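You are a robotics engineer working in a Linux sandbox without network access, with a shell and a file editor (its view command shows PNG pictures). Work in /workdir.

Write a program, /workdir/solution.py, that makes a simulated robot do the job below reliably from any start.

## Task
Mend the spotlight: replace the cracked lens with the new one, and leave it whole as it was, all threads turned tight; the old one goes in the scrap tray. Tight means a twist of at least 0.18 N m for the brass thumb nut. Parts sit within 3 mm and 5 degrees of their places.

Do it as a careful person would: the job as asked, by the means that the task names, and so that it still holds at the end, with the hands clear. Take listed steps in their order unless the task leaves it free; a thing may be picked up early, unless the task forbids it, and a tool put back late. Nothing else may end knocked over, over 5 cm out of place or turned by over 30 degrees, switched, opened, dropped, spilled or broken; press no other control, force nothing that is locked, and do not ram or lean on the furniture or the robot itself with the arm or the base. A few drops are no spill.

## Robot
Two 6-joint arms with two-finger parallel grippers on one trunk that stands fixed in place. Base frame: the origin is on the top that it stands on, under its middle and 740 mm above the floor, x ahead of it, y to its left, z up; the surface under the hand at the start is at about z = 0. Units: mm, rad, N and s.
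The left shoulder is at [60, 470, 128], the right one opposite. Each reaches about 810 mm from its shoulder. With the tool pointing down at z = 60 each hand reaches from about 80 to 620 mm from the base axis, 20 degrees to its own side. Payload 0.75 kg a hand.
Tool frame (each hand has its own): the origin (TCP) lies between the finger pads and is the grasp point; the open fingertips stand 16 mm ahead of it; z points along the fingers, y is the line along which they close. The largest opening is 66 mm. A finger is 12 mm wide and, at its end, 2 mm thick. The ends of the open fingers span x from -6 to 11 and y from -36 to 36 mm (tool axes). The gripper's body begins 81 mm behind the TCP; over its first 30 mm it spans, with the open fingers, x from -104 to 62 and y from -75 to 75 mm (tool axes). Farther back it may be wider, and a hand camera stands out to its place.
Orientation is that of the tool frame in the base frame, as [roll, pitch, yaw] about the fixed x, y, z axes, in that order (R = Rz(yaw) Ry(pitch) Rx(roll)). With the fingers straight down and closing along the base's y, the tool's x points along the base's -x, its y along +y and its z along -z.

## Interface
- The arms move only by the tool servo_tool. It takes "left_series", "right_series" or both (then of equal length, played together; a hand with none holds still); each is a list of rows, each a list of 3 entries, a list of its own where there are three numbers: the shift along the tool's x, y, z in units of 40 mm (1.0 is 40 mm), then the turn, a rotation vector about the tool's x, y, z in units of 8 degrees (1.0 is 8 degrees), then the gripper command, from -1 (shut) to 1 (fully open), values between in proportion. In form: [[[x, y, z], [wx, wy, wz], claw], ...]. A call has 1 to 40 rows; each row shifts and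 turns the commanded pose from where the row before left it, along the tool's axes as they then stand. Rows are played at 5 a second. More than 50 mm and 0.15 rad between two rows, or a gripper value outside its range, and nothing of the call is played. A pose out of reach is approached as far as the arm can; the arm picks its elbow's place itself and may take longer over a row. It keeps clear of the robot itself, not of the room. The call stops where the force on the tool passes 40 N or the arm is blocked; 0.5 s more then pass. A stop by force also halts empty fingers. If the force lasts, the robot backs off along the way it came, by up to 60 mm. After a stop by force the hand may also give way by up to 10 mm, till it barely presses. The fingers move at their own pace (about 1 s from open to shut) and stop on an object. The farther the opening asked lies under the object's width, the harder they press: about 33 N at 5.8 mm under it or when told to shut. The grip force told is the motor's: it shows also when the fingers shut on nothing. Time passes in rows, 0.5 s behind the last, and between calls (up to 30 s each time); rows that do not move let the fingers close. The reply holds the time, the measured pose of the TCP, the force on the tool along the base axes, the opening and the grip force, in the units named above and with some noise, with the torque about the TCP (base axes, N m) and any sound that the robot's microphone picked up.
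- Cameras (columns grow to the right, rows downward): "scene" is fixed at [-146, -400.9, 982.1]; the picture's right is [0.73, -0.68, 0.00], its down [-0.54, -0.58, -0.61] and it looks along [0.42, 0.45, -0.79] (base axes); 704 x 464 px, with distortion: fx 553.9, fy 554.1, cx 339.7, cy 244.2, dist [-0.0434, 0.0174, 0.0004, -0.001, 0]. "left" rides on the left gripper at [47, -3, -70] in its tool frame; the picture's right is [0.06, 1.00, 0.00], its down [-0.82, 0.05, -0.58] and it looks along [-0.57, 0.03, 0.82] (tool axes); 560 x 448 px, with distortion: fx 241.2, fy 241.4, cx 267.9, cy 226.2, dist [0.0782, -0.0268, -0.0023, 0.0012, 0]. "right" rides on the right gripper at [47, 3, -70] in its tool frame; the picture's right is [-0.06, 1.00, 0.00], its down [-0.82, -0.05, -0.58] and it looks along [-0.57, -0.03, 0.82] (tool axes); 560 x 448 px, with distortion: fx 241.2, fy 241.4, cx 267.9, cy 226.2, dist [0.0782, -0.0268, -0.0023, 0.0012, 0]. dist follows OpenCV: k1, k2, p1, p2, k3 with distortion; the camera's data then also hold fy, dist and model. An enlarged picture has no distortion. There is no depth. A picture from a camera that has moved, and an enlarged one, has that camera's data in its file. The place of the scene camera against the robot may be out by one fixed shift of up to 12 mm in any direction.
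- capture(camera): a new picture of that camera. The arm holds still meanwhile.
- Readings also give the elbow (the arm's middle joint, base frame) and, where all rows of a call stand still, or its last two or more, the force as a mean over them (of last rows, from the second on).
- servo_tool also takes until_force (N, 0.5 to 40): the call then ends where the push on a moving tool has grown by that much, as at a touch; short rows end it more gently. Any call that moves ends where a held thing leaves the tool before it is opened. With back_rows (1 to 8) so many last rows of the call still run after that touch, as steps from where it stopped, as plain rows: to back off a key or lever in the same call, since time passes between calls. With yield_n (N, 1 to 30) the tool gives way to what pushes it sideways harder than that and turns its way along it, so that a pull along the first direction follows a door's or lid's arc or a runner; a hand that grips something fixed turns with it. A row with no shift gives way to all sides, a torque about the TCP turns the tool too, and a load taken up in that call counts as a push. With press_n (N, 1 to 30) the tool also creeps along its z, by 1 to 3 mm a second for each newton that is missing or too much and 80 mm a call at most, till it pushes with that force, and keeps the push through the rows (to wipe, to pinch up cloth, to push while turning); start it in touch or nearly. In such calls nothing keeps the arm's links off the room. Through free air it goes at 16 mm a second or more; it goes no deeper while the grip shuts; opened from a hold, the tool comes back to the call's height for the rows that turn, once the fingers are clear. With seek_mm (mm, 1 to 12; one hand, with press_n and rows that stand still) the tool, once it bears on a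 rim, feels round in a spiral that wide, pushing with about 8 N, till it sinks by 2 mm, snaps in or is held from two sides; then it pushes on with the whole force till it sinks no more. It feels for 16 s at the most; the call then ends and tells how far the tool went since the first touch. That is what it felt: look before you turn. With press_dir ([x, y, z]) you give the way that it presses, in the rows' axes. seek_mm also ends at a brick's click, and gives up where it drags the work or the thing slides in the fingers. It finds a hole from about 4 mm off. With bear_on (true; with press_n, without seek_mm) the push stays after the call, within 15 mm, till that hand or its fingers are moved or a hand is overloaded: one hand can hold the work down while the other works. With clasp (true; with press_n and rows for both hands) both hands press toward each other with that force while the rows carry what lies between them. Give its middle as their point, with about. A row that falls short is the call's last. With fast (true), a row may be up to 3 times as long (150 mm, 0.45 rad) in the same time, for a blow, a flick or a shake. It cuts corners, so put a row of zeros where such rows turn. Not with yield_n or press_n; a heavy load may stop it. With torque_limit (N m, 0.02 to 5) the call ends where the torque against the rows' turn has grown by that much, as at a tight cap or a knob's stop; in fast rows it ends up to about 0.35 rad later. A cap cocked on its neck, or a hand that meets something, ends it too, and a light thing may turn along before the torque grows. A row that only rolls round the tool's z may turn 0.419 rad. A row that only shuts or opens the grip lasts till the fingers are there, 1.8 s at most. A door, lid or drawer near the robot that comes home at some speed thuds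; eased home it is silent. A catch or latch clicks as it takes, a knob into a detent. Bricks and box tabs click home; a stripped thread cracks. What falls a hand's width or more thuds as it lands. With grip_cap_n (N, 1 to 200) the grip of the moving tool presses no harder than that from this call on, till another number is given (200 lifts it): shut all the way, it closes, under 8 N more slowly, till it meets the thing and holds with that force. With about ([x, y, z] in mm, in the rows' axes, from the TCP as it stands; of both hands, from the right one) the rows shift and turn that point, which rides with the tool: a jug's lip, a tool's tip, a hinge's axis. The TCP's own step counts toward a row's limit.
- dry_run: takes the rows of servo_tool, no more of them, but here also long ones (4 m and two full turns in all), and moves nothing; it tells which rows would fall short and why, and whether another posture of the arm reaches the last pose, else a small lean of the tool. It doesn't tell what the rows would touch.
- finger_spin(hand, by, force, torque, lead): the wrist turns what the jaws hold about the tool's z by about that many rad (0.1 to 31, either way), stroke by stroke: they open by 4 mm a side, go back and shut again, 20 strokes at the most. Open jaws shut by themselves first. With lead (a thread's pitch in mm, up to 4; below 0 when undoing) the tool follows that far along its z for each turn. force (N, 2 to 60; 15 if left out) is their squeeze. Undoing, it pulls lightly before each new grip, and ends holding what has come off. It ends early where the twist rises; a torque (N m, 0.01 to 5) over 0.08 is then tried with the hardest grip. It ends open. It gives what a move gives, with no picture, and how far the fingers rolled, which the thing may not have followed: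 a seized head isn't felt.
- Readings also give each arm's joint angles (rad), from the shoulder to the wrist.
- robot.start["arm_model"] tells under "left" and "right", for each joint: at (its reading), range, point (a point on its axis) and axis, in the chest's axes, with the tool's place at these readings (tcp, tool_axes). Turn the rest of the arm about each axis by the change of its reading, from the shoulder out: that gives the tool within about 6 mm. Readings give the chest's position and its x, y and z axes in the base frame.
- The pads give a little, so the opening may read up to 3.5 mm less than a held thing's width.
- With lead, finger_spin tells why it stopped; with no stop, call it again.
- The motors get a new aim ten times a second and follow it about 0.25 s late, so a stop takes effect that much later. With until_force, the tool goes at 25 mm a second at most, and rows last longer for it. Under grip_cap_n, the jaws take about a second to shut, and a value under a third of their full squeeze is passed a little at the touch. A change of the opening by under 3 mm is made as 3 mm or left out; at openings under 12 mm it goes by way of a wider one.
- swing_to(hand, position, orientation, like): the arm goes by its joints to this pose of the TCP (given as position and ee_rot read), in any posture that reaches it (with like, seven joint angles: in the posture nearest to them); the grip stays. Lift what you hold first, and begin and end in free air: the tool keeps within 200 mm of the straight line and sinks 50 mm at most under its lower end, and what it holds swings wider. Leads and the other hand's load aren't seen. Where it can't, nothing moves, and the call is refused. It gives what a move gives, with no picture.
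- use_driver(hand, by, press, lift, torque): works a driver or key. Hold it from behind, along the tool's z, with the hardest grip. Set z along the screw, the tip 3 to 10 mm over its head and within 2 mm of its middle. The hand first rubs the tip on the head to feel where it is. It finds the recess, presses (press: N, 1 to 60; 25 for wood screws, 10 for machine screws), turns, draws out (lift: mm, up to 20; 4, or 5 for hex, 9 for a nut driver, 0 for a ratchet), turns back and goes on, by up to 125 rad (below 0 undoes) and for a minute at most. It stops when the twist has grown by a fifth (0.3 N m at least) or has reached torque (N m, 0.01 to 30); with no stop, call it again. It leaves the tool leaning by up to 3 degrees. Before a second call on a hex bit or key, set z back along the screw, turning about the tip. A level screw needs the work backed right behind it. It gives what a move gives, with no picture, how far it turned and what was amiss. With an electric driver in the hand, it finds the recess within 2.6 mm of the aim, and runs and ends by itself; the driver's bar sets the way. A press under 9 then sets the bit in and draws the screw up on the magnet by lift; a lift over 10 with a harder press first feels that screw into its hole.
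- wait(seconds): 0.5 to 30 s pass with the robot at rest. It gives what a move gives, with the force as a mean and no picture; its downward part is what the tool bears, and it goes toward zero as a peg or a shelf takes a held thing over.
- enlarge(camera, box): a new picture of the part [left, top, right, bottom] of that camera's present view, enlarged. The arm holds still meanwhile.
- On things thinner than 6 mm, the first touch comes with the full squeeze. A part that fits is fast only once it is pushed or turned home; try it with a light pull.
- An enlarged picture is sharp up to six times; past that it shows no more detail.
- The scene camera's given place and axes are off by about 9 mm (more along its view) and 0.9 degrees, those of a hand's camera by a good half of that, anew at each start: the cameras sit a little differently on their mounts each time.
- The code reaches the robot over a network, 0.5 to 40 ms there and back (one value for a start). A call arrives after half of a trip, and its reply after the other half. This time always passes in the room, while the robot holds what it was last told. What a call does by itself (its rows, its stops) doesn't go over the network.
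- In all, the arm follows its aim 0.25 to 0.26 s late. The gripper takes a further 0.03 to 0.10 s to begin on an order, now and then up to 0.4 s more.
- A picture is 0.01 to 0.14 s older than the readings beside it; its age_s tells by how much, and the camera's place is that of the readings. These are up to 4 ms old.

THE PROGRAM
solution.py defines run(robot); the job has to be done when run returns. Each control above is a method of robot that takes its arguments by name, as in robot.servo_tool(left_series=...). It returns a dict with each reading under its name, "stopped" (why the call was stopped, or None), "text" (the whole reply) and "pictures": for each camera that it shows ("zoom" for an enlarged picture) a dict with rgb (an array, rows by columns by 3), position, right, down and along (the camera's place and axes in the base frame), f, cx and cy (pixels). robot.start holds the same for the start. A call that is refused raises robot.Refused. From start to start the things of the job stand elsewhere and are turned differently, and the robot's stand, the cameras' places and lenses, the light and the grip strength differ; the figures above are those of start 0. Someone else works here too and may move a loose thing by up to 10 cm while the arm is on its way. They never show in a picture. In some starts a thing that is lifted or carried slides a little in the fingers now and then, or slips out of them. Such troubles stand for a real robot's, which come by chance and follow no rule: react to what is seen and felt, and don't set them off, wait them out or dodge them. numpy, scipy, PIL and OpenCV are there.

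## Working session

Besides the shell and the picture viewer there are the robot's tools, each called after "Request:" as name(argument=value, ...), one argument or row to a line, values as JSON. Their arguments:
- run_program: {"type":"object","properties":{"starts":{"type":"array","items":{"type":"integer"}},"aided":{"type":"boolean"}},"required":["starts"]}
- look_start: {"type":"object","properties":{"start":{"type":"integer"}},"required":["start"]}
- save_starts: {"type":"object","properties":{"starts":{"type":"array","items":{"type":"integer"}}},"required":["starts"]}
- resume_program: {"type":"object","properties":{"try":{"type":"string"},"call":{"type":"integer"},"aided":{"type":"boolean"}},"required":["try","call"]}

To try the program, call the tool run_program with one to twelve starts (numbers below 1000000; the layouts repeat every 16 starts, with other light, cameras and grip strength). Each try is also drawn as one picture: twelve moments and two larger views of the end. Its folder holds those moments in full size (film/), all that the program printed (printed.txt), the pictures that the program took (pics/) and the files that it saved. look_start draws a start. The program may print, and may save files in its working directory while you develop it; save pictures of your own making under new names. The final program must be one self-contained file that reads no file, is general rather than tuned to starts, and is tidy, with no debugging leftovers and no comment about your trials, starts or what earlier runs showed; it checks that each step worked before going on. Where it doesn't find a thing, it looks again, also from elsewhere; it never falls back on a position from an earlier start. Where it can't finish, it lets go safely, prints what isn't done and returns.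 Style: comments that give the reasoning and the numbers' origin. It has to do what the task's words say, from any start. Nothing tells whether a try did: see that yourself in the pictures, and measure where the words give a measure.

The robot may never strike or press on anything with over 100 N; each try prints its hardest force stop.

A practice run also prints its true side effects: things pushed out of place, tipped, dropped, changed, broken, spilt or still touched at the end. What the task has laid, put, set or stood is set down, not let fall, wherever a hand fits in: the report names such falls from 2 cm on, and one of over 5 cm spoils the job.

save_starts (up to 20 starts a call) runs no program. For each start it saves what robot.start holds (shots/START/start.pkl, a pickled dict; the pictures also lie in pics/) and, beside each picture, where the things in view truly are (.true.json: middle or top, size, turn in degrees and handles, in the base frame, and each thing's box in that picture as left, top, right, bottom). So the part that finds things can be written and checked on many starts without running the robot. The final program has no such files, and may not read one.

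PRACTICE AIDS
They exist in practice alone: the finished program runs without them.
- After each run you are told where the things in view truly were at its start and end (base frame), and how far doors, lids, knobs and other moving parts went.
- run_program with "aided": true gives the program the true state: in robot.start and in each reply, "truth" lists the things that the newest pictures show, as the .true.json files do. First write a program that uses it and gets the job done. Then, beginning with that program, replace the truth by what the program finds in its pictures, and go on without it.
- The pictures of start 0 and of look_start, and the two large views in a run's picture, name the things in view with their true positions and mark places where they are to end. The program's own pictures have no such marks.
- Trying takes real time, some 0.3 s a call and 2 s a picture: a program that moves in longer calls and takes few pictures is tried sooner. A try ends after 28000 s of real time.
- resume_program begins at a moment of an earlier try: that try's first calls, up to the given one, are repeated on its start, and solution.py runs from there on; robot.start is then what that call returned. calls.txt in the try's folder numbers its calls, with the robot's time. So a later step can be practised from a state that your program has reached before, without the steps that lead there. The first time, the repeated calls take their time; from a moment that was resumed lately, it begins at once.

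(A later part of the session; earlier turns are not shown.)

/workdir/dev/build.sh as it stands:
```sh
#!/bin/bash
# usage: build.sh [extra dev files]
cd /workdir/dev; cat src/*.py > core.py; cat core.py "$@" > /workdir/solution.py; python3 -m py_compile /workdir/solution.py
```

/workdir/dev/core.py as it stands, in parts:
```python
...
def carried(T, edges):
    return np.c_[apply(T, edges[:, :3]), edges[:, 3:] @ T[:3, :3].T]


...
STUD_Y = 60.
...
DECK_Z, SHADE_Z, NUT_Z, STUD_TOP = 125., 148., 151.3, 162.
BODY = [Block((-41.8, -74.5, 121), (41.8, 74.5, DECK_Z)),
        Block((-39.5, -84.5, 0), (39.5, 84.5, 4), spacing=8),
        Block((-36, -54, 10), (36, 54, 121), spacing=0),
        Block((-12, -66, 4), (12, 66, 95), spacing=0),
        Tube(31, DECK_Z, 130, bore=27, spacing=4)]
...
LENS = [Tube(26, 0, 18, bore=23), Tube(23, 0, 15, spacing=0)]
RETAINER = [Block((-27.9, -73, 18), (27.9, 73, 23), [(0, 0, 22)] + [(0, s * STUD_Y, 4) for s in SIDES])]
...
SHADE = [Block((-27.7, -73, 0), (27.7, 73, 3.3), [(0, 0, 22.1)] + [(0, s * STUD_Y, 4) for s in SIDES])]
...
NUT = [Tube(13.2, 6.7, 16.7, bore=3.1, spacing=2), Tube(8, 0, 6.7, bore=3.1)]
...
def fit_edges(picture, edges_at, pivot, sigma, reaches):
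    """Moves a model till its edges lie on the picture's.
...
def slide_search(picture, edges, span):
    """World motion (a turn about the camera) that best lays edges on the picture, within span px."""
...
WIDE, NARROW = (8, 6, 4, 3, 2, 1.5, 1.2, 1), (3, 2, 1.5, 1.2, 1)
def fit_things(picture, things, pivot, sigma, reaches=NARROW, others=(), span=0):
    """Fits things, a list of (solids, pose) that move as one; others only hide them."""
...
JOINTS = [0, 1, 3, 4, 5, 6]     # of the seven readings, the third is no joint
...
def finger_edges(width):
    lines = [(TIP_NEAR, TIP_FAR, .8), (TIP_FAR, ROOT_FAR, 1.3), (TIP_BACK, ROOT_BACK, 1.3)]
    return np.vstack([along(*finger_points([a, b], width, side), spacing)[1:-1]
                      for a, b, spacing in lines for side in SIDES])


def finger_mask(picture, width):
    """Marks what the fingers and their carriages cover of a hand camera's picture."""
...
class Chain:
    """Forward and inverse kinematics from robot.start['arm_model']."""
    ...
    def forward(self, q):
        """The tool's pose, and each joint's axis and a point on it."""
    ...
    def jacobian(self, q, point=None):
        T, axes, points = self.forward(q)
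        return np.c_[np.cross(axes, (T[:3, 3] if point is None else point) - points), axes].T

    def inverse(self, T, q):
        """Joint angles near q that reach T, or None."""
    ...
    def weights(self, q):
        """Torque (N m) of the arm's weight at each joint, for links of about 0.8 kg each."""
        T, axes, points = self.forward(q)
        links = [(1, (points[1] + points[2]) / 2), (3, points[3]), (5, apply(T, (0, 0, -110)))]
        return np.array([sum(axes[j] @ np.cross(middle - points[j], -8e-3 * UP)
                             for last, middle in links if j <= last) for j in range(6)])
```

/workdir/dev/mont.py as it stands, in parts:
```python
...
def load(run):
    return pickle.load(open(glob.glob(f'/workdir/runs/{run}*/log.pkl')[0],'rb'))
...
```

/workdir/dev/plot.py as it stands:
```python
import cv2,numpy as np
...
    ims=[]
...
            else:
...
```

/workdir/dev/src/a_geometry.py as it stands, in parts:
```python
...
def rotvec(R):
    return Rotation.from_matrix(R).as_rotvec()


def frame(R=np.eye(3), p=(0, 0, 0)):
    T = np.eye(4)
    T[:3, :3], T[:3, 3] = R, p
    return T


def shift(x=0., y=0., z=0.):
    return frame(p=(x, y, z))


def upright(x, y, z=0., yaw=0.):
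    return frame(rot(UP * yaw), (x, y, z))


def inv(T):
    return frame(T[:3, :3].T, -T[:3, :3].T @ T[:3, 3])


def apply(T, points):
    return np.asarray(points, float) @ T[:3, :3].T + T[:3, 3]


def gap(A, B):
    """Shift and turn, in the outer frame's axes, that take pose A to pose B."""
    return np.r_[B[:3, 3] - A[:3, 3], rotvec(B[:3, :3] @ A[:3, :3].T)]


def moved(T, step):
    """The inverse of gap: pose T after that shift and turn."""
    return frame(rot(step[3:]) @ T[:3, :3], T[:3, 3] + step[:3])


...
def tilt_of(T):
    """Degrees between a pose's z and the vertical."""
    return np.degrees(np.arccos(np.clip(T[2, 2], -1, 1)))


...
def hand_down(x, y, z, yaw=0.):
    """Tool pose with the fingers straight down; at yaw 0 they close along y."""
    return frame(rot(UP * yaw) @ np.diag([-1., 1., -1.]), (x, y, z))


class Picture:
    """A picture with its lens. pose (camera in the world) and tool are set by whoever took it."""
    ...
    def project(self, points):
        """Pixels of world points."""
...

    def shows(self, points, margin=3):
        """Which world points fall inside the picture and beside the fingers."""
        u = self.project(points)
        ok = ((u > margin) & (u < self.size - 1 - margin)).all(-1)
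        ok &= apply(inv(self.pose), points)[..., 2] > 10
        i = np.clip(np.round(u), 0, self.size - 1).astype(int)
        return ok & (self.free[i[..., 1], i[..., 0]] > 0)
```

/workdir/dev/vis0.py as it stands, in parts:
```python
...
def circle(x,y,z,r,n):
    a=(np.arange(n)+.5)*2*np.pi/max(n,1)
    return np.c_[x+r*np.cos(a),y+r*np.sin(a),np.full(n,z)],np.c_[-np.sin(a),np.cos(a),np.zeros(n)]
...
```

Request:
run_program(
  starts=[1],
)

```text
start 1: the program ran to its end; ended at 311 s after 427 calls; force stops 0; side effects: none; picture: runs/007_start1/film.png
truly, at the start (base frame, mm): new lens middle [295.0, 115.0, 9.0], turned -91.0 degrees; lens retainer middle [290.0, -80.0, 137.0], turned -90.0 degrees; light shade middle [290.0, -80.0, 174.0], turned -90.0 degrees; brass thumb nut middle [290.0, -20.0, 160.0], turned -90.0 degrees; brass thumb nut middle [290.0, -140.0, 160.0], turned -90.0 degrees; cracked lens middle [290.0, -80.0, 134.0], turned -90.0 degrees; scrap tray top [466.0, -253.0, 4.0], turned -115.0 degrees; stopwatch middle [160.0, 340.0, 9.0], turned -78.0 degrees; scrap tray middle [466.0, -253.0, 15.0], turned -115.0 degrees
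truly, at the end (base frame, mm): new lens middle [295.0, 115.0, 9.0], turned -91.0 degrees; lens retainer middle [290.0, -80.0, 137.0], turned -90.0 degrees; light shade middle [290.0, -80.0, 174.0], turned -90.0 degrees; brass thumb nut middle [290.0, -20.0, 160.0], turned -90.0 degrees; brass thumb nut middle [290.0, -140.0, 160.0], turned -90.0 degrees; cracked lens middle [290.0, -80.0, 134.0], turned -90.0 degrees; scrap tray top [466.0, -253.0, 4.0], turned -115.0 degrees; scrap tray middle [466.0, -253.0, 15.0], turned -115.0 degrees; stopwatch middle [160.0, 340.0, 9.0], turned -78.0 degrees
```

```bash
cd /workdir; python3 - <<'E'
import pickle,glob,numpy as np
try:
    import matplotlib;matplotlib.use('Agg');import matplotlib.pyplot as plt
    D=pickle.load(open(glob.glob('runs/007*/D.pkl')[0],'rb'))
    C=np.array([d[2] for d in D])*1e3;Q=np.array([d[3] for d in D])*1e3
    f,a=plt.subplots(6,1,figsize=(14,11))
    for j in range(6): a[j].plot(C[:,j],'k',lw=.5);a[j].plot(Q[:,j],'.',ms=3);a[j].grid()
    plt.tight_layout();plt.savefig('pics/a.png',dpi=90)
except Exception as e: print(e)
E
```

```text
No module named 'matplotlib'
```

```bash
cd /workdir; cat > dev/plot.py <<'E'
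import cv2,numpy as np
def plot(panels,out='/workdir/pics/a.png',W=1300,H=170):
    ims=[]
    for series in panels:
        im=np.full((H,W,3),255,np.uint8);lo=min(np.min(s) for s in series);hi=max(np.max(s) for s in series);n=max(len(s) for s in series)
        for k,s in enumerate(series):
            P=np.c_[np.arange(len(s))*(W-60)/n+50,H-8-(np.asarray(s)-lo)/(hi-lo+1e-9)*(H-16)].astype(np.int32)
            c=[(150,150,150),(200,0,0),(0,0,220),(0,150,0)][k%4]
            if k==0:cv2.polylines(im,[P],False,c)
            else:
                for p in P:cv2.circle(im,tuple(map(int,p)),1,c,-1)
        cv2.putText(im,f'{hi:.2f}',(0,12),0,.4,(0,0,0));cv2.putText(im,f'{lo:.2f}',(0,H-4),0,.4,(0,0,0));im[-1]=0;ims.append(im)
    cv2.imwrite(out,np.vstack(ims))
E
cd dev; python3 - <<'E'
import pickle,glob,numpy as np
from plot import plot
D=pickle.load(open(glob.glob('../runs/007*/D.pkl')[0],'rb'))
C=np.array([d[2] for d in D])*1e3;Q=np.array([d[3] for d in D])*1e3
plot([[C[:,j],Q[:,j]] for j in range(6)])
E
```

```text
(no output)
```

View /workdir/pics/a.png

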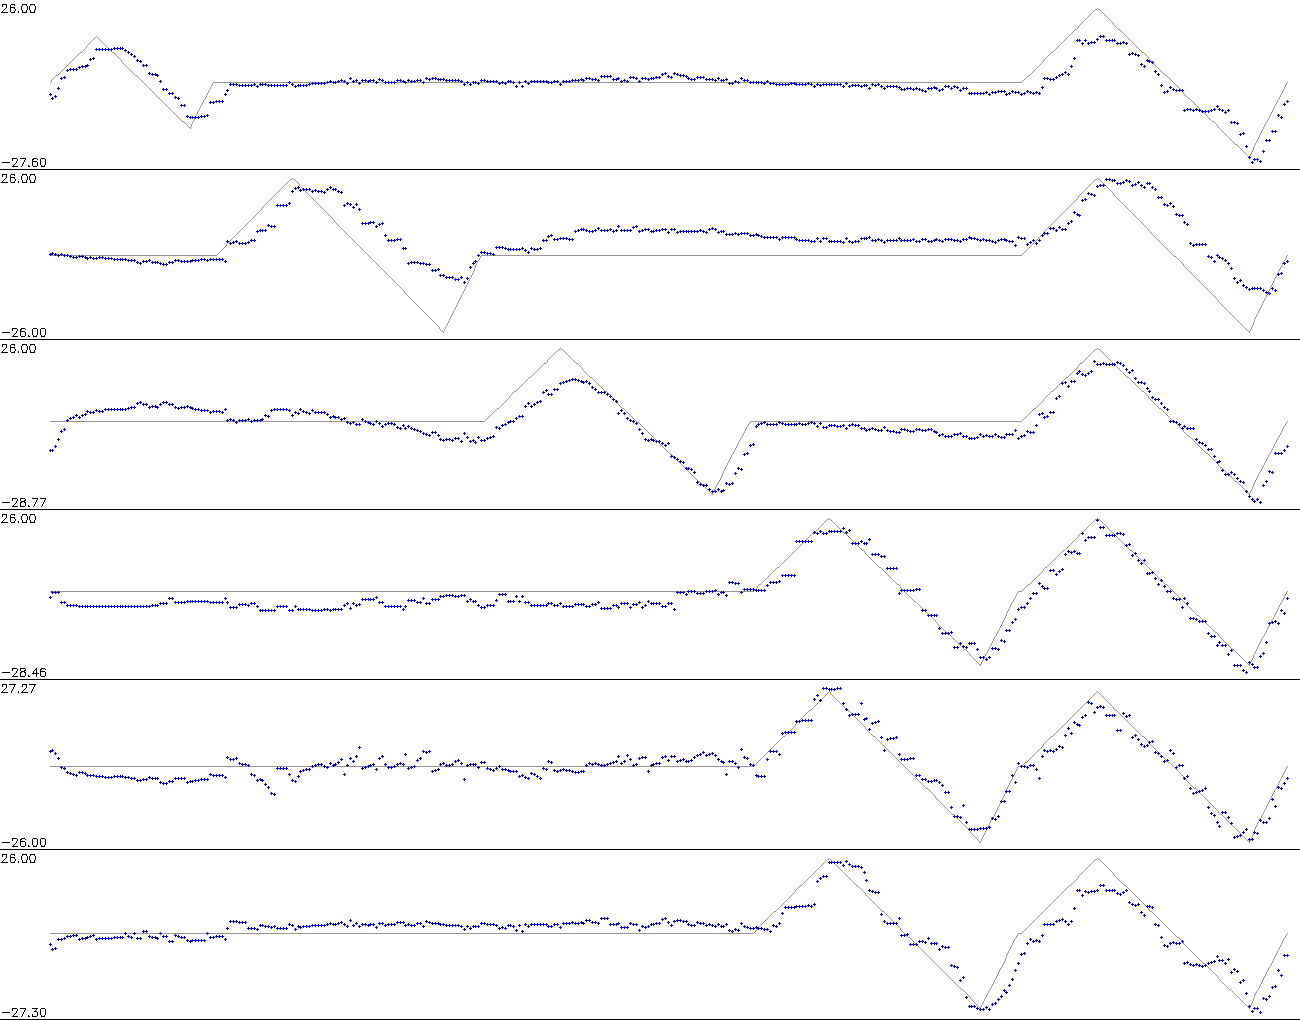

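```bash
cd /workdir/dev; python3 - <<'E'
import pickle,glob,numpy as np
from plot import plot
np.set_printoptions(precision=1,suppress=True,linewidth=200)
D=pickle.load(open(glob.glob('../runs/007*/D.pkl')[0],'rb'))
C=np.array([d[2] for d in D])*1e3;Q=np.array([d[4] for d in D])*1e3;F=np.array([d[5] for d in D]);M=np.array([d[6] for d in D])
for i in list(range(0,20))+list(range(54,84)): print(i,C[i,:3],Q[i],F[i],M[i]*10)
E
sed -n '1,6p;60,62p' ../runs/007*/calls.txt | cut -c1-300
```

```text
0 [0. 0. 0.] [ -6.6  -0.9 -10.6  -0.8   5.6  -5.6] [ 1.1 -0.2  3. ] [-0.9  0.7  0.9]
1 [1. 0. 0.] [-6.6 -0.9 -9.6 -0.8  5.6 -5.6] [ 1.1 -1.1  2.9] [-1.1  0.8  0.8]
2 [2. 0. 0.] [-4.6 -0.9 -9.6 -0.8  5.6 -5.6] [1.2 0.1 2.1] [-1.   0.6  1.5]
3 [3. 0. 0.] [-0.6 -0.9 -7.6 -0.8  4.6 -1.6] [0.9 0.  1.6] [0.4 0.3 1.2]
4 [4. 0. 0.] [ 2.4 -0.9 -3.6 -3.8  0.6 -1.6] [1.7 2.9 2.4] [-0.8  1.3  0.2]
5 [5. 0. 0.] [ 4.4 -0.9 -3.6 -3.8  0.6 -1.6] [2.3 2.6 3.5] [-0.7  1.4  0.3]
6 [6. 0. 0.] [ 4.4 -0.9 -0.6 -5.8 -1.4 -1.6] [3.3 3.8 2.7] [-0.5  1.3  0.8]
7 [7. 0. 0.] [ 5.4 -0.9  1.4 -5.8 -1.4 -1.6] [3.5 2.1 2.5] [-1.1  1.3  0.8]
8 [8. 0. 0.] [ 5.4 -0.9  1.4 -5.8 -1.4 -1.6] [2.1 3.4 2.3] [-0.5  0.8  0.8]
9 [9. 0. 0.] [ 5.4 -0.9  1.4 -5.8 -2.4 -1.6] [2.  3.1 1.8] [-0.6  1.2  0.7]
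10 [10.  0.  0.] [ 5.4 -0.9  1.4 -5.8 -2.4 -1.6] [1.7 3.3 2.3] [-1.   1.1  0.3]
11 [11.  0.  0.] [ 5.4 -0.9  1.4 -5.8 -2.4 -1.6] [2.1 1.6 1.1] [-0.3  0.9  0.7]
12 [12.  0.  0.] [ 5.4 -0.9  1.4 -5.8 -1.4 -1.6] [ 1.8  1.1 -1.3] [1.  0.5 1. ]
13 [13.  0.  0.] [ 5.4 -0.9  2.4 -5.8 -2.4 -1.6] [1.7 4.  1.4] [-1.3 -0.2 -0.9]
14 [14.  0.  0.] [ 7.4 -0.9  2.4 -5.8 -2.4 -1.6] [2.5 3.7 0. ] [-0.1 -0.9 -0.2]
15 [15.  0.  0.] [ 9.4 -0.9  2.4 -5.8 -2.4 -1.6] [2.4 3.4 1. ] [-0.4 -0.7 -0.4]
16 [16.  0.  0.] [11.4 -0.9  2.4 -5.8 -2.4 -1.6] [2.1 2.9 0.3] [-0.1 -1.1  0.4]
17 [15.  0.  0.] [11.4 -1.9  2.4 -5.8 -2.4 -1.6] [1.9 3.1 1.4] [-1.3 -0.3 -0.2]
18 [14.  0.  0.] [11.4 -1.9  2.4 -5.8 -2.4 -1.6] [2.2 4.9 0. ] [ 0.4 -0.8  0.1]
19 [13.  0.  0.] [11.4 -1.9  4.4 -5.8 -2.4 -1.6] [2.5 5.  1.1] [ 0.4 -0.8 -0.2]
54 [-4.  0.  0.] [-11.6  -1.9   2.4  -3.8  -2.4   0.4] [-0.8 -1.6 -1. ] [ 0.2 -1.5 -0.8]
55 [-2.  0.  0.] [-6.6 -1.9  2.4 -3.8 -2.4  0.4] [1.9 0.3 0.9] [-1.3 -0.1  0.1]
56 [0. 0. 0.] [-6.6 -1.9  2.4 -3.8 -2.4  0.4] [1.2 0.3 1.5] [-1.1  0.   0.3]
57 [0. 0. 0.] [-6.6 -1.9  2.4 -3.8 -2.4  0.4] [1.3 0.2 1.1] [-1.5 -0.2  0.1]
58 [0. 1. 0.] [-6.6 -1.9  2.4 -2.8 -2.4  0.4] [-0.5 -1.8 -1.4] [ 0.4 -0.6  0.4]
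59 [0. 2. 0.] [-6.6 -1.9  2.4 -2.8 -2.4  0.4] [ 1.  -0.4  0.2] [-1.3  0.2  0.2]
60 [0. 3. 0.] [-2.6 -1.9  2.4 -2.8 -2.4  0.4] [ 0.7 -1.4 -0.5] [-0.8  0.1  0.9]
61 [0. 4. 0.] [-0.6  3.1  1.4 -3.8  2.6  3.4] [-0.9 -5.1 -2. ] [0.5 0.6 0.9]
62 [0. 5. 0.] [-0.6  5.1 -0.6 -3.8  2.6  3.4] [-2.  -4.2 -0.5] [0.  0.7 1.1]
63 [0. 6. 0.] [-0.6  5.1 -0.6 -3.8  2.6  3.4] [-0.8 -3.7 -1.3] [0.  0.6 1.1]
64 [0. 7. 0.] [-0.6  5.1 -0.6 -3.8  2.6  3.4] [-0.8 -2.9 -1.6] [0.2 0.7 0.3]
65 [0. 8. 0.] [-0.6  5.1 -0.6 -3.8  0.6  3.4] [ 0.4 -0.7  2.3] [-0.8  0.9  0.5]
66 [0. 9. 0.] [-0.6  5.1 -0.6 -3.8  0.6  3.4] [0.6 0.2 0.3] [-0.8  1.2  0.2]
67 [ 0. 10.  0.] [-0.6  5.1 -0.6 -3.8  0.6  3.4] [0.2 0.5 2.2] [-0.8  1.3  0.2]
68 [ 0. 11.  0.] [-0.6  5.1 -0.6 -3.8  0.6  3.4] [-0.3 -0.3  0.8] [-0.4  0.9  0.2]
69 [ 0. 12.  0.] [-0.6  5.1 -0.6 -3.8 -2.4  3.4] [0.1 0.9 2.1] [-0.8  0.7  0.1]
70 [ 0. 13.  0.] [-0.6  5.1  1.4 -3.8 -2.4  3.4] [-0.8 -1.5  2. ] [-0.8  0.8  0.1]
71 [ 0. 14.  0.] [-0.6  8.1  1.4 -5.8 -4.4  3.4] [-0.2 -1.1  0.9] [0.7 0.5 0.4]
72 [ 0. 15.  0.] [-0.6  8.1  1.4 -5.8 -4.4  3.4] [0.  0.  2.4] [1.2 0.4 0.2]
73 [ 0. 16.  0.] [-0.6  8.1  1.4 -5.8 -4.4  3.4] [0.2 0.9 2.4] [0.6 0.5 0.6]
74 [ 0. 17.  0.] [-0.6  8.1  1.4 -5.8 -4.4  3.4] [-0.5 -0.3  2.3] [-0.7  0.8  0.3]
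75 [ 0. 18.  0.] [-0.6 10.1  1.4 -5.8 -6.4  3.4] [ 0.2 -0.4  2. ] [-0.5  1.1  0.3]
76 [ 0. 19.  0.] [-0.6 10.1  2.4 -5.8 -8.4  3.4] [0.3 1.6 3.5] [-0.9  0.9  0. ]
77 [ 0. 20.  0.] [-0.6 10.1  2.4 -5.8 -8.4  3.4] [0.1 1.4 2.9] [-0.7  0.7 -0.2]
78 [ 0. 21.  0.] [-0.6 17.1  2.4 -5.8  0.6  3.4] [-2.  -2.4 -1.3] [ 1.  -0.1 -0.7]
79 [ 0. 22.  0.] [-0.6 17.1  2.4 -5.8  0.6  3.4] [-1.3 -2.3  0.5] [-0.9  0.3 -0.3]
80 [ 0. 23.  0.] [-0.6 17.1  2.4 -5.8  0.6  3.4] [-2.2 -2.1  0.1] [-0.5  0.6 -0.5]
81 [ 0. 24.  0.] [-0.6 17.1  2.4 -5.8  0.6  3.4] [-1.2 -2.   1.4] [-0.8  0.3 -0.2]
82 [ 0. 25.  0.] [-0.6 17.1  2.4 -5.8 -2.4  3.4] [-0.5 -2.   1.1] [-1.1  1.  -0.1]
83 [ 0. 26.  0.] [-0.6 20.1  2.4 -5.8 -4.4  3.4] [-1.8 -0.6  1.7] [-1.2  0.4 -0.4]
1 1.4 s servo_tool
2 2.9 s servo_tool
3 3.6 s servo_tool
4 4.3 s servo_tool
5 5.0 s servo_tool
6 5.8 s servo_tool
60 44.7 s servo_tool
61 45.4 s servo_tool
62 46.1 s servo_tool
```

```bash
cd /workdir/dev/src; cat > f_control.py <<'E'

MOUNT = frame(Rotation.from_euler('xyz', [-35.09, .03, 93.43], degrees=True).as_matrix(), (47.3, 2.8, -70.3))
SPOT_PIVOT = np.array([0., 0., 150.])
TIP_PIVOT = np.array([0., 0., 10.])
OPEN = 66.
DEG = np.pi / 180


def six(mm, degrees):
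    """Spread or tolerance of a pose: three lengths and three angles."""
    return np.r_[np.broadcast_to(mm, 3), np.broadcast_to(degrees, 3) * DEG]


class Arm:
    PRIOR = np.r_[np.array([.3, 1.5, 1.5, 2.5, 2.5, 2.5]) * DEG, [.004] * 4, six(4., .5), [30, 30, 10 * DEG]]

    def __init__(self, robot, side):
        self.robot, self.side = robot, side
        self.chain = Chain(robot.start, side)
        self.errors = np.zeros(19)      # joint zeros (6), sag (4), camera mount (6), spotlight (3)
        self.spot_guess = np.eye(4)
        self.sightings = []
        self.claw = 1.
        self.take(robot.start)
        self.aim = self.read.copy()
        self.way = np.zeros(6)

    # -- readings

    def take(self, reply):
        self.reply = reply
        self.read = frame(Rotation.from_euler('xyz', reply[self.side + '_ee_rot']).as_matrix(),
                          reply[self.side + '_position'])
        rough = np.array(reply[self.side + '_joint angles'])[JOINTS]
        exact = self.chain.inverse(self.read, rough)
        self.q = exact if exact is not None and np.abs(exact - rough).max() < .02 else rough
        self.width = reply[self.side + '_width']

    def slack(self, weights):
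        return self.errors[:6] + np.r_[0, self.errors[6:10], 0] * weights

    def tool_at(self, q):
        return self.chain.forward(q + self.slack(self.chain.weights(q)))[0]

    @property
    def tool(self):
        """The tool's true pose."""
        return self.tool_at(self.q)

    @property
    def mount(self):
        return moved(MOUNT, self.errors[10:16])

    @property
    def spot(self):
        x, y, yaw = self.errors[16:]
        return moved(self.spot_guess, np.array([x, y, 0, 0, 0, yaw]))

    def joints_for(self, pose, near=None):
        """Motor angles that truly give a pose; None if it is out of reach."""
        q = self.chain.inverse(pose, self.q if near is None else near)
        return None if q is None else q - self.slack(self.chain.weights(q))

    # -- calibration

    def learn(self, picture, seen, fit, on_arm):
        """Adds a sighting (pose seen of the spotlight's or the fingers' pivot) and solves anew."""
        floor = six(.25, (.15, .25, .1)) if on_arm else six(.05, .1)
        spread = np.linalg.inv(fit.information + np.diag(six(30., 20.) ** -2)) + np.diag(floor ** 2)
        self.sightings.append((picture.q if on_arm else None, self.chain.weights(picture.q),
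                               inv(picture.pose) @ seen, np.linalg.inv(spread)))
        for _ in range(3):
            A = np.diag(self.PRIOR ** -2.)
            b = -A @ self.errors
            for sighting in self.sightings:
                miss, J = self.miss(*sighting[:3])
                weight = sighting[3] / max(1., np.sqrt(miss @ sighting[3] @ miss) / 4)
                A += J.T @ weight @ J
                b -= J.T @ weight @ miss
            self.errors += np.linalg.solve(A, b)

    def miss(self, q, weights, seen):
        J = np.zeros((6, 19))
        if q is None:
            tool, expected = np.eye(4), shift(*TIP_PIVOT)
        else:
            q = q + self.slack(weights)
            tool, expected = self.chain.forward(q)[0], self.spot @ shift(*SPOT_PIVOT)
            J[:, :6] = self.chain.jacobian(q, expected[:3, 3])
            J[:, 6:10] = J[:, 1:5] * weights[1:5]
            J[(0, 1, 5), (16, 17, 18)] = -1
        camera, axes = tool @ self.mount, tool[:3, :3]
        J[:3, 10:13] = J[3:, 13:16] = axes
        J[:3, 13:16] = np.cross(axes.T, expected[:3, 3] - camera[:3, 3]).T
        return gap(expected, camera @ seen), J

    # -- pictures

    def look(self, points=None, margin=10):
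        """A picture of the hand camera, enlarged round the world points if there are any."""
        self.take(self.robot.wait(seconds=.5))
        if points is None:
            data = self.robot.capture(camera=self.side)['pictures'][self.side]
        else:
            whole = self.place(Picture(self.robot.start['pictures'][self.side]))
            data = self.robot.enlarge(camera=self.side, box=whole.box(points, margin))['pictures']['zoom']
        picture = self.place(Picture(data))
        finger_mask(picture, self.width)
        return picture

    def place(self, picture, q=None):
        picture.q = self.q if q is None else q
        picture.tool = self.tool_at(picture.q)
        picture.pose = picture.tool @ self.mount
        return picture

    # -- motion

    def play(self, aims, step=25., turn=.12, **options):
        """Sends the command along straight lines through the aims (as the motors read)."""
        rows = []
        for aim in aims:
            way = gap(self.aim, aim)
            n = int(np.ceil(max(1, np.linalg.norm(way[:3]) / step, np.linalg.norm(way[3:]) / turn)))
            for _ in range(n):
                ahead = moved(self.aim, way / n)
                local = inv(self.aim) @ ahead
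                rows.append([(local[:3, 3] / 40).tolist(), (rotvec(local[:3, :3]) / (8 * DEG)).tolist(),
                             float(self.claw)])
                self.aim = ahead
        for first in range(0, len(rows), 40):
            before = self.q
            self.take(self.robot.servo_tool(**{self.side + '_series': rows[first:first + 40]}, **options))
            self.way = np.where(np.abs(self.q - before) > .004, np.sign(self.q - before), self.way)
            if self.reply['stopped']:
                self.aim = self.read.copy()
                return False
        return True

    def go(self, *poses, step=25., **options):
        """Moves through true poses; friction leaves it a few mm off."""
        aims, q = [], self.q
        for pose in poses:
            q = self.joints_for(pose, q)
            if q is None:
                raise Trouble('a pose is out of reach')
            aims.append(self.chain.forward(q)[0])
        return self.play(aims, step, **options)

    def nudge(self, way, step=2., **options):
        """Shifts the command by a world shift and turn."""
        return self.play([moved(self.aim, np.asarray(way, float))], step, **options)

    KICK = np.array([6., 9., 6., 5., 3., 5.]) * 1e-3

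    def settle(self, pose, tolerance=six(.5, .4), tries=12):
        """Creeps up on a true pose against the joints' friction."""
        for count in range(tries):
            error = gap(self.tool, pose)
            if (np.abs(error) < tolerance).all():
                self.count = count
                return True
            J = self.chain.jacobian(self.q)
            dq = np.linalg.solve(J, error)
            matters = np.abs(J * dq / tolerance[:, None]).max(0) > .4
            kick = self.KICK * np.sign(dq) * (matters & (np.sign(dq) != self.way))
            self.way = np.where(matters, np.sign(dq), self.way)
            self.nudge(J @ (.8 * dq + kick), 6.)
        self.count = tries
        return False

    def grip(self, width, **options):
        self.claw = float(np.clip(2 * width / OPEN - 1, -1, 1))
        self.play([self.aim], **options)


class Trouble(Exception):
    pass

E
python3 - <<'E'
s=open('a_geometry.py').read()
s=s.replace("    def shows(self, points",'''    def box(self, points, margin):
        """The part of the picture, [left, top, right, bottom], that holds these world points."""
        u = self.project(points)
        low = np.clip(u.min(0) - margin, 0, self.size - 40)
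        return [int(v) for v in np.r_[low, np.clip(u.max(0) + margin, low + 40, self.size)]]

    def shows(self, points''')
open('a_geometry.py','w').write(s)
E
cd ..; cat > devtools.py <<'E'


import pickle, os, time
np.set_printoptions(precision=2,suppress=True,linewidth=200)
LOGF=None;PICS=[]
KK=np.array([1,1,1,57.3,57.3,57.3])
def log(*a):
    global LOGF
    if LOGF is None: LOGF=open('log.txt','w')
    print(*a,file=LOGF,flush=True)
def keep(tag,p,**k):
    d=dict(tag=tag,rgb=p.rgb,f=p.f,centre=p.centre,dist=p.dist,pose=p.pose,tool=p.tool,q=getattr(p,'q',None),**k)
    pickle.dump(d,open(f'k{len(PICS):03d}.pkl','wb'));PICS.append(tag)
def state(a,tag=''):
    r=a.reply;s=a.side;log(tag,'t',r['time'],'tool',a.tool[:3,3],'tilt',round(180-tilt_of(a.tool),2),'aim-read',gap(a.read,a.aim)[:3],'F',r[s+'_wrist_force'],'M',r[s+'_moment'],'w',a.width,r[s+'_grip_force'],r['stopped'])
def brief(r):
    return ' | '.join(l for l in r['text'].split('\n') if not l.startswith(('left_','chest','right_elbow','right_joint','right_ee','right joints')))
def corners(lo,hi): return np.array([[x,y,z] for x in(lo[0],hi[0]) for y in(lo[1],hi[1]) for z in(lo[2],hi[2])],float)
def dump(a,name): pickle.dump({k:v for k,v in a.__dict__.items() if k not in('robot','reply')},open(name,'wb'))
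E
cat > x3.py <<'E'
def stack(S,level=5,nuts=(-1,1)):
    t=[(BODY,S),(LENS,S@shift(z=DECK_Z)),(RETAINER,S@shift(z=DECK_Z)),(SHADE,S@shift(z=SHADE_Z))][:level]
    return t+[(NUT,S@shift(0,s*STUD_Y,NUT_Z)) for s in (nuts if level==5 else ())]
def sight(a,level=5,nuts=(-1,1),first=False,tag='',learn=True):
    S=a.spot;p=a.look(apply(S,corners((-40,-78,125),(40,78,195))),60 if first else 10);piv=apply(S,SPOT_PIVOT)
    f=fit_things(p,stack(S,level,nuts),piv,six(15.,5.) if first else six(3.,1.5),WIDE if first else NARROW,span=70 if first else 12)
    if first:
        g=fit_things(p,stack(f.motion@S,level,nuts),apply(f.motion,piv),six(5.,3.),WIDE[2:]);g.motion=g.motion@f.motion;f=g
    log('sight',tag,round(f.score,2),f.count,gap(S@shift(*SPOT_PIVOT),f.motion@S@shift(*SPOT_PIVOT))*KK)
    keep('spot'+tag,p,S=f.motion@S,level=level,nuts=nuts,width=a.width)
    if learn:a.learn(p,f.motion@S@shift(*SPOT_PIVOT),f,True)
def fingers(a):
    E=finger_edges(a.width);p=a.look(apply(a.tool,E[:,:3]),12);p.pose=a.mount;p.free[:]=1
    def at(m):
        e=carried(m,E);return e[p.shows(e[:,:3])]
    m0=slide_search(p,at(np.eye(4)),40)
    f=fit_edges(p,lambda m:at(m@m0),apply(m0,TIP_PIVOT),six(4.,2.),WIDE);M=f.motion@m0
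    log('fingers',round(f.score,2),f.count,gap(shift(*TIP_PIVOT),M@shift(*TIP_PIVOT))*KK);keep('fingers',p,S=M,width=a.width)
    a.learn(p,M@shift(*TIP_PIVOT),f,False)
def calibrate(a,robot):
    a.spot_guess=upright(290,-80)
    a.go(hand_down(220,-230,280,0));fingers(a)
    a.go(hand_down(285,-90,260,0));sight(a,first=True)
    a.go(hand_down(290,-110,260,1.57));sight(a,first=True)
    a.go(hand_down(290,-60,250,-1.2));sight(a)
    a.go(hand_down(280,-140,235,0));sight(a)
    a.go(hand_down(280,-30,232,0));sight(a)
    log(a.errors[:6]/DEG,a.errors[6:10]*1e3,a.errors[10:16]*KK,a.errors[16:])
E
cat > x4.py <<'E'
def run(robot):
    a=Arm(robot,'right');calibrate(a,robot)
    S=a.spot;n=apply(S,(0,-60,168))
    a.go(hand_down(n[0],n[1],230,0));a.grip(42)
    a.go(hand_down(n[0],n[1],196,0));log(a.settle(hand_down(n[0],n[1],196,0)),a.count);state(a,'hover');sight(a,tag='hover')
    G=hand_down(n[0],n[1],173,0);a.nudge(np.r_[gap(a.tool,G)[:3],0,0,0],4);state(a,'low');log(a.settle(G),a.count);state(a,'low')
    keep('low',a.look(),S=a.spot,width=a.width);dump(a,'arm.pkl')
    for k in range(6):
        r=robot.finger_spin(hand='right',by=-12.5,lead=-1.0);a.take(r);log(brief(r));state(a,'spin');log(a.q)
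        keep('spun',a.look(),S=a.spot,width=a.width)
        if a.width<27: break
E
./build.sh devtools.py x3.py x4.py
```

```text
(no output)
```

Request:
run_program(
  starts=[1],
)

```text
start 1: the program crashed; ended at 51 s after 50 calls; force stops 0; side effects: spot doors is still touched; picture: runs/008_start1/film.png
truly, at the start (base frame, mm): new lens middle [295.0, 115.0, 9.0], turned -91.0 degrees; lens retainer middle [290.0, -80.0, 137.0], turned -90.0 degrees; light shade middle [290.0, -80.0, 174.0], turned -90.0 degrees; brass thumb nut middle [290.0, -20.0, 160.0], turned -90.0 degrees; brass thumb nut middle [290.0, -140.0, 160.0], turned -90.0 degrees; cracked lens middle [290.0, -80.0, 134.0], turned -90.0 degrees; scrap tray top [466.0, -253.0, 4.0], turned -115.0 degrees; stopwatch middle [160.0, 340.0, 9.0], turned -78.0 degrees; scrap tray middle [466.0, -253.0, 15.0], turned -115.0 degrees
truly, at the end (base frame, mm): new lens middle [295.0, 115.0, 9.0], turned -91.0 degrees; lens retainer middle [290.0, -80.0, 137.0], turned -90.0 degrees; light shade middle [290.0, -80.0, 174.0], turned -90.0 degrees; brass thumb nut middle [290.0, -20.0, 160.0], turned -90.0 degrees; brass thumb nut middle [290.0, -140.0, 160.0], turned -90.0 degrees; cracked lens middle [290.0, -80.0, 134.0], turned -90.0 degrees; scrap tray middle [466.0, -253.0, 15.0], turned -115.0 degrees; leaflet middle [550.0, 99.0, 133.0], turned -79.0 degrees; stopwatch middle [160.0, 340.0, 9.0], turned -78.0 degrees; small carton middle [640.0, -340.0, 30.0], turned -84.0 degrees
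Traceback (most recent call last):
  File "solution.py", line 662, in run
    keep('low',a.look(),S=a.spot,width=a.width);dump(a,'arm.pkl')
                                                ~~~~^^^^^^^^^^^^^
  File "solution.py", line 627, in dump
    def dump(a,name): pickle.dump({k:v for k,v in a.__dict__.items() if k not in('robot','reply')},open(name,'wb'))
                      ~~~~~~~~~~~^^^^^^^^^^^^^^^^^^^^^^^^^^^^^^^^^^^^^^^^^^^^^^^^^^^^^^^^^^^^^^^^^^^^^^^^^^^^^^^^^^
_pickle.PicklingError: Can't pickle <class '<run_path>.Chain'>: import of module '<run_path>' failed
```

```bash
cd /workdir; cat runs/008*/log.txt
```

```text
fingers 0.96 117 [-3.61  3.98 -0.69 -0.32 -0.61 -0.48]
sight  0.79 730 [ 4.18 -6.73 -3.2  -2.08 -0.69 -4.12]
sight  0.77 659 [ 2.12  0.4   0.26 -0.44 -0.43 -0.01]
sight  0.74 557 [-0.12 -0.18  0.73  0.12  0.21 -0.06]
sight  0.69 678 [ 0.41 -0.54 -0.14  0.3  -0.11 -0.12]
sight  0.67 702 [ 0.57 -0.55 -0.29 -0.2   0.1   0.09]
[-0.   -0.48  0.16  1.7  -1.11 -4.11] [-0.13  0.47  0.43  0.06] [ 3.04 -3.45  0.32  0.15  0.41  0.37] [-1.52  2.66  0.01]
False 12
hover t 37.3 tool [ 289.39 -138.61  195.71] tilt 0.35 aim-read [-1.83  0.71  6.22] F [2.9, 1.3, -1.7] M [0.1, -0.01, 0.06] w 41.9 0.0 None
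sight hover 0.64 510 [ 0.44 -0.3  -0.42 -0.11 -0.07 -0.34]
low t 40.6 tool [ 290.37 -137.31  179.26] tilt 0.76 aim-read [-3.48  0.43 -0.09] F [3.1, 2.9, 3.0] M [-0.13, 0.04, 0.11] w 41.9 0.1 None
False 12
low t 49.5 tool [ 290.02 -138.18  174.46] tilt 0.24 aim-read [-16.02   8.8  -26.03] F [-0.3, -11.6, 28.0] M [0.9, 0.25, 0.19] w 40.3 0.1 None
```

```bash
cd /workdir/dev; sed -i "s/if k not in('robot','reply')/if k not in('robot','reply','chain')/" devtools.py; cat > x5.py <<'E'
def run(robot):
    a=Arm(robot,'right');rng=np.random.default_rng(0);D={}
    A=np.array([8.,16,14,7,7,7])*1e-3
    for name in('int','kick','dith1','dith2','dithhalf'):
      E=[];DN=[]
      for G in[hand_down(290,-80,235,1.57),hand_down(290,-20,215,1.0),hand_down(290,-140,215,1.0)]:
        a.go(moved(G,np.r_[rng.uniform(-20,20,2),10,0,0,0]));a.go(G)
        for it in range(9):
            e=gap(a.tool,G);E.append(e*KK);J=a.chain.jacobian(a.q)
            if it==8:break
            if name=='int': a.nudge(.8*e,6.)
            elif name=='kick': a.settle(G,six(.3,.3),1)
            else:
                N=moved(a.aim,e*(.8 if it else 0));seq={'dith1':[1.3,-1,.8,-.6,.4,-.25,.1,0],'dith2':[1.2,1.2,-.9,-.9,.6,.6,-.4,-.4,.2,.2,0],'dithhalf':[.7,-.6,.5,-.4,.3,-.2,.1,0]}[name]
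                a.play([moved(N,J@A*s*np.array([1,1,1,1,1,1])) for s in seq],50)
        T=a.tool;a.nudge([0,0,-8,0,0,0],1.5);DN.append(gap(T,a.tool)*KK)
      E=np.array(E).reshape(3,9,6);log(name);log(np.abs(E[:,:,:3]).max(2));log('rms last4',np.sqrt((E[:,5:]**2).mean((0,1))));log('down',np.array(DN)[:,:3].ravel())
E
./build.sh devtools.py x5.py
```

```text
(no output)
```

Request:
run_program(
  starts=[1],
)

```text
start 1: the program crashed; ended at 224 s after 143 calls; force stops 0; side effects: none; picture: runs/009_start1/film.png
truly, at the start (base frame, mm): new lens middle [295.0, 115.0, 9.0], turned -91.0 degrees; lens retainer middle [290.0, -80.0, 137.0], turned -90.0 degrees; light shade middle [290.0, -80.0, 174.0], turned -90.0 degrees; brass thumb nut middle [290.0, -20.0, 160.0], turned -90.0 degrees; brass thumb nut middle [290.0, -140.0, 160.0], turned -90.0 degrees; cracked lens middle [290.0, -80.0, 134.0], turned -90.0 degrees; scrap tray top [466.0, -253.0, 4.0], turned -115.0 degrees; stopwatch middle [160.0, 340.0, 9.0], turned -78.0 degrees; scrap tray middle [466.0, -253.0, 15.0], turned -115.0 degrees
truly, at the end (base frame, mm): new lens middle [295.0, 115.0, 9.0], turned -91.0 degrees; lens retainer middle [290.0, -80.0, 137.0], turned -90.0 degrees; light shade middle [290.0, -80.0, 174.0], turned -90.0 degrees; brass thumb nut middle [290.0, -20.0, 160.0], turned -90.0 degrees; brass thumb nut middle [290.0, -140.0, 160.0], turned -90.0 degrees; cracked lens middle [290.0, -80.0, 134.0], turned -90.0 degrees; scrap tray top [466.0, -253.0, 4.0], turned -115.0 degrees; scrap tray middle [466.0, -253.0, 15.0], turned -115.0 degrees; leaflet middle [550.0, 99.0, 133.0], turned -79.0 degrees; stopwatch middle [160.0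, 340.0, 9.0], turned -78.0 degrees
Traceback (most recent call last):
  File "solution.py", line 634, in run
    a.go(moved(G,np.r_[rng.uniform(-20,20,2),10,0,0,0]));a.go(G)
    ~~~~^^^^^^^^^^^^^^^^^^^^^^^^^^^^^^^^^^^^^^^^^^^^^^^^
  File "solution.py", line 575, in go
    raise Trouble('a pose is out of reach')
<run_path>.Trouble: a pose is out of reach
```

```bash
cd /workdir; cat runs/009*/log.txt
```

```text
int
[[4.8 2.8 1.1 2.2 2.5 2.4 2.1 2.  2.1]
 [3.6 1.1 1.1 5.3 5.9 2.1 1.3 1.3 0.8]
 [3.8 1.4 0.9 2.7 1.8 1.1 1.6 1.7 1.6]]
rms last4 [0.88 0.88 1.67 0.28 0.16 0.19]
down [ 1.6  0.8 -3.9  0.   0.5 -2.5 -0.1  1.3 -4.1]
kick
[[8.2 4.1 1.8 2.  1.9 2.1 1.4 0.4 1.2]
 [8.6 3.6 2.7 0.3 1.4 0.9 4.4 2.2 1.1]
 [3.9 1.4 0.9 1.5 1.  1.  0.7 0.9 1.4]]
rms last4 [0.8  0.7  1.66 0.19 0.2  0.15]
down [ 0.4  0.8 -5.8  0.8  1.6 -7.7  1.8  2.  -3.9]
dith1
[[2.3 0.3 2.1 2.  1.8 1.5 2.6 0.6 0.7]
 [3.1 5.4 0.9 1.9 2.5 6.1 1.2 1.7 4.6]
 [4.6 3.9 1.1 1.7 2.4 1.8 1.3 1.9 0.6]]
rms last4 [0.85 1.06 2.56 0.27 0.17 0.11]
down [-0.  -0.  -8.5  0.2  0.6 -8.8  1.5  0.  -4. ]
dith2
[[3.1 1.8 1.7 2.5 2.1 3.5 4.4 1.7 2.7]
 [1.7 2.2 2.9 4.6 2.3 2.2 3.8 1.9 2.2]
 [4.  2.2 2.  1.7 1.7 1.3 2.3 2.9 2.1]]
rms last4 [1.41 2.01 2.09 0.28 0.22 0.18]
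down [  1.4   1.8  -4.8  -0.   -0.1 -11.5   0.5   0.9  -6.6]
```

```bash
cd /workdir/dev; cat > x6.py <<'E'
def run(robot):
    a=Arm(robot,'right');D=[]
    def rec(t): D.append((t,a.reply['time'],gap(G,a.read)*KK,gap(G,a.aim)*KK,np.linalg.solve(a.chain.jacobian(a.q),gap(G,a.read))*1e3))
    G=hand_down(290,-140,225,1.0);a.go(G);rec('go')
    for i in range(20): a.play([G]);rec('zero')
    for i in range(5): a.take(robot.wait(seconds=5));rec('wait')
    for i in range(10): a.play([shift(z=15)@G,G],5);rec('updown')
    for i in range(10): a.play([shift(z=15)@G],5);a.play([G],1.5);rec('slow')
    for ax in range(3):
        for s in [1]*24+[-1]*48+[1]*24: a.nudge(np.eye(6)[ax]*.25*s);rec('step')
    pickle.dump(D,open('D.pkl','wb'))
E
./build.sh devtools.py x6.py
```

```text
(no output)
```

Request:
run_program(
  starts=[1],
)

```text
start 1: the program ran to its end; ended at 306 s after 344 calls; force stops 0; side effects: none; picture: runs/010_start1/film.png
truly, at the start (base frame, mm): new lens middle [295.0, 115.0, 9.0], turned -91.0 degrees; lens retainer middle [290.0, -80.0, 137.0], turned -90.0 degrees; light shade middle [290.0, -80.0, 174.0], turned -90.0 degrees; brass thumb nut middle [290.0, -20.0, 160.0], turned -90.0 degrees; brass thumb nut middle [290.0, -140.0, 160.0], turned -90.0 degrees; cracked lens middle [290.0, -80.0, 134.0], turned -90.0 degrees; scrap tray top [466.0, -253.0, 4.0], turned -115.0 degrees; stopwatch middle [160.0, 340.0, 9.0], turned -78.0 degrees; scrap tray middle [466.0, -253.0, 15.0], turned -115.0 degrees
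truly, at the end (base frame, mm): new lens middle [295.0, 115.0, 9.0], turned -91.0 degrees; lens retainer middle [290.0, -80.0, 137.0], turned -90.0 degrees; light shade middle [290.0, -80.0, 174.0], turned -90.0 degrees; brass thumb nut middle [290.0, -20.0, 160.0], turned -90.0 degrees; brass thumb nut middle [290.0, -140.0, 160.0], turned -90.0 degrees; cracked lens middle [290.0, -80.0, 134.0], turned -90.0 degrees; scrap tray top [466.0, -253.0, 4.0], turned -115.0 degrees; scrap tray middle [466.0, -253.0, 15.0], turned -115.0 degrees; stopwatch middle [160.0, 340.0, 9.0], turned -78.0 degrees; leaflet middle [550.0, 99.0, 133.0], turned -79.0 degrees
```

```bash
cd /workdir/dev; python3 - <<'E'
import pickle,glob,numpy as np
from plot import plot
D=pickle.load(open(glob.glob('../runs/010*/D.pkl')[0],'rb'))
R=np.array([d[2] for d in D]);C=np.array([d[3] for d in D]);Q=np.array([d[4] for d in D])
plot([[C[:,j],R[:,j]] for j in range(3)]+[[Q[:,0]*0,Q[:,0],Q[:,3],Q[:,5]],[Q[:,0]*0,Q[:,1],Q[:,2],Q[:,4]]],H=200)
E
```

```text
(no output)
```

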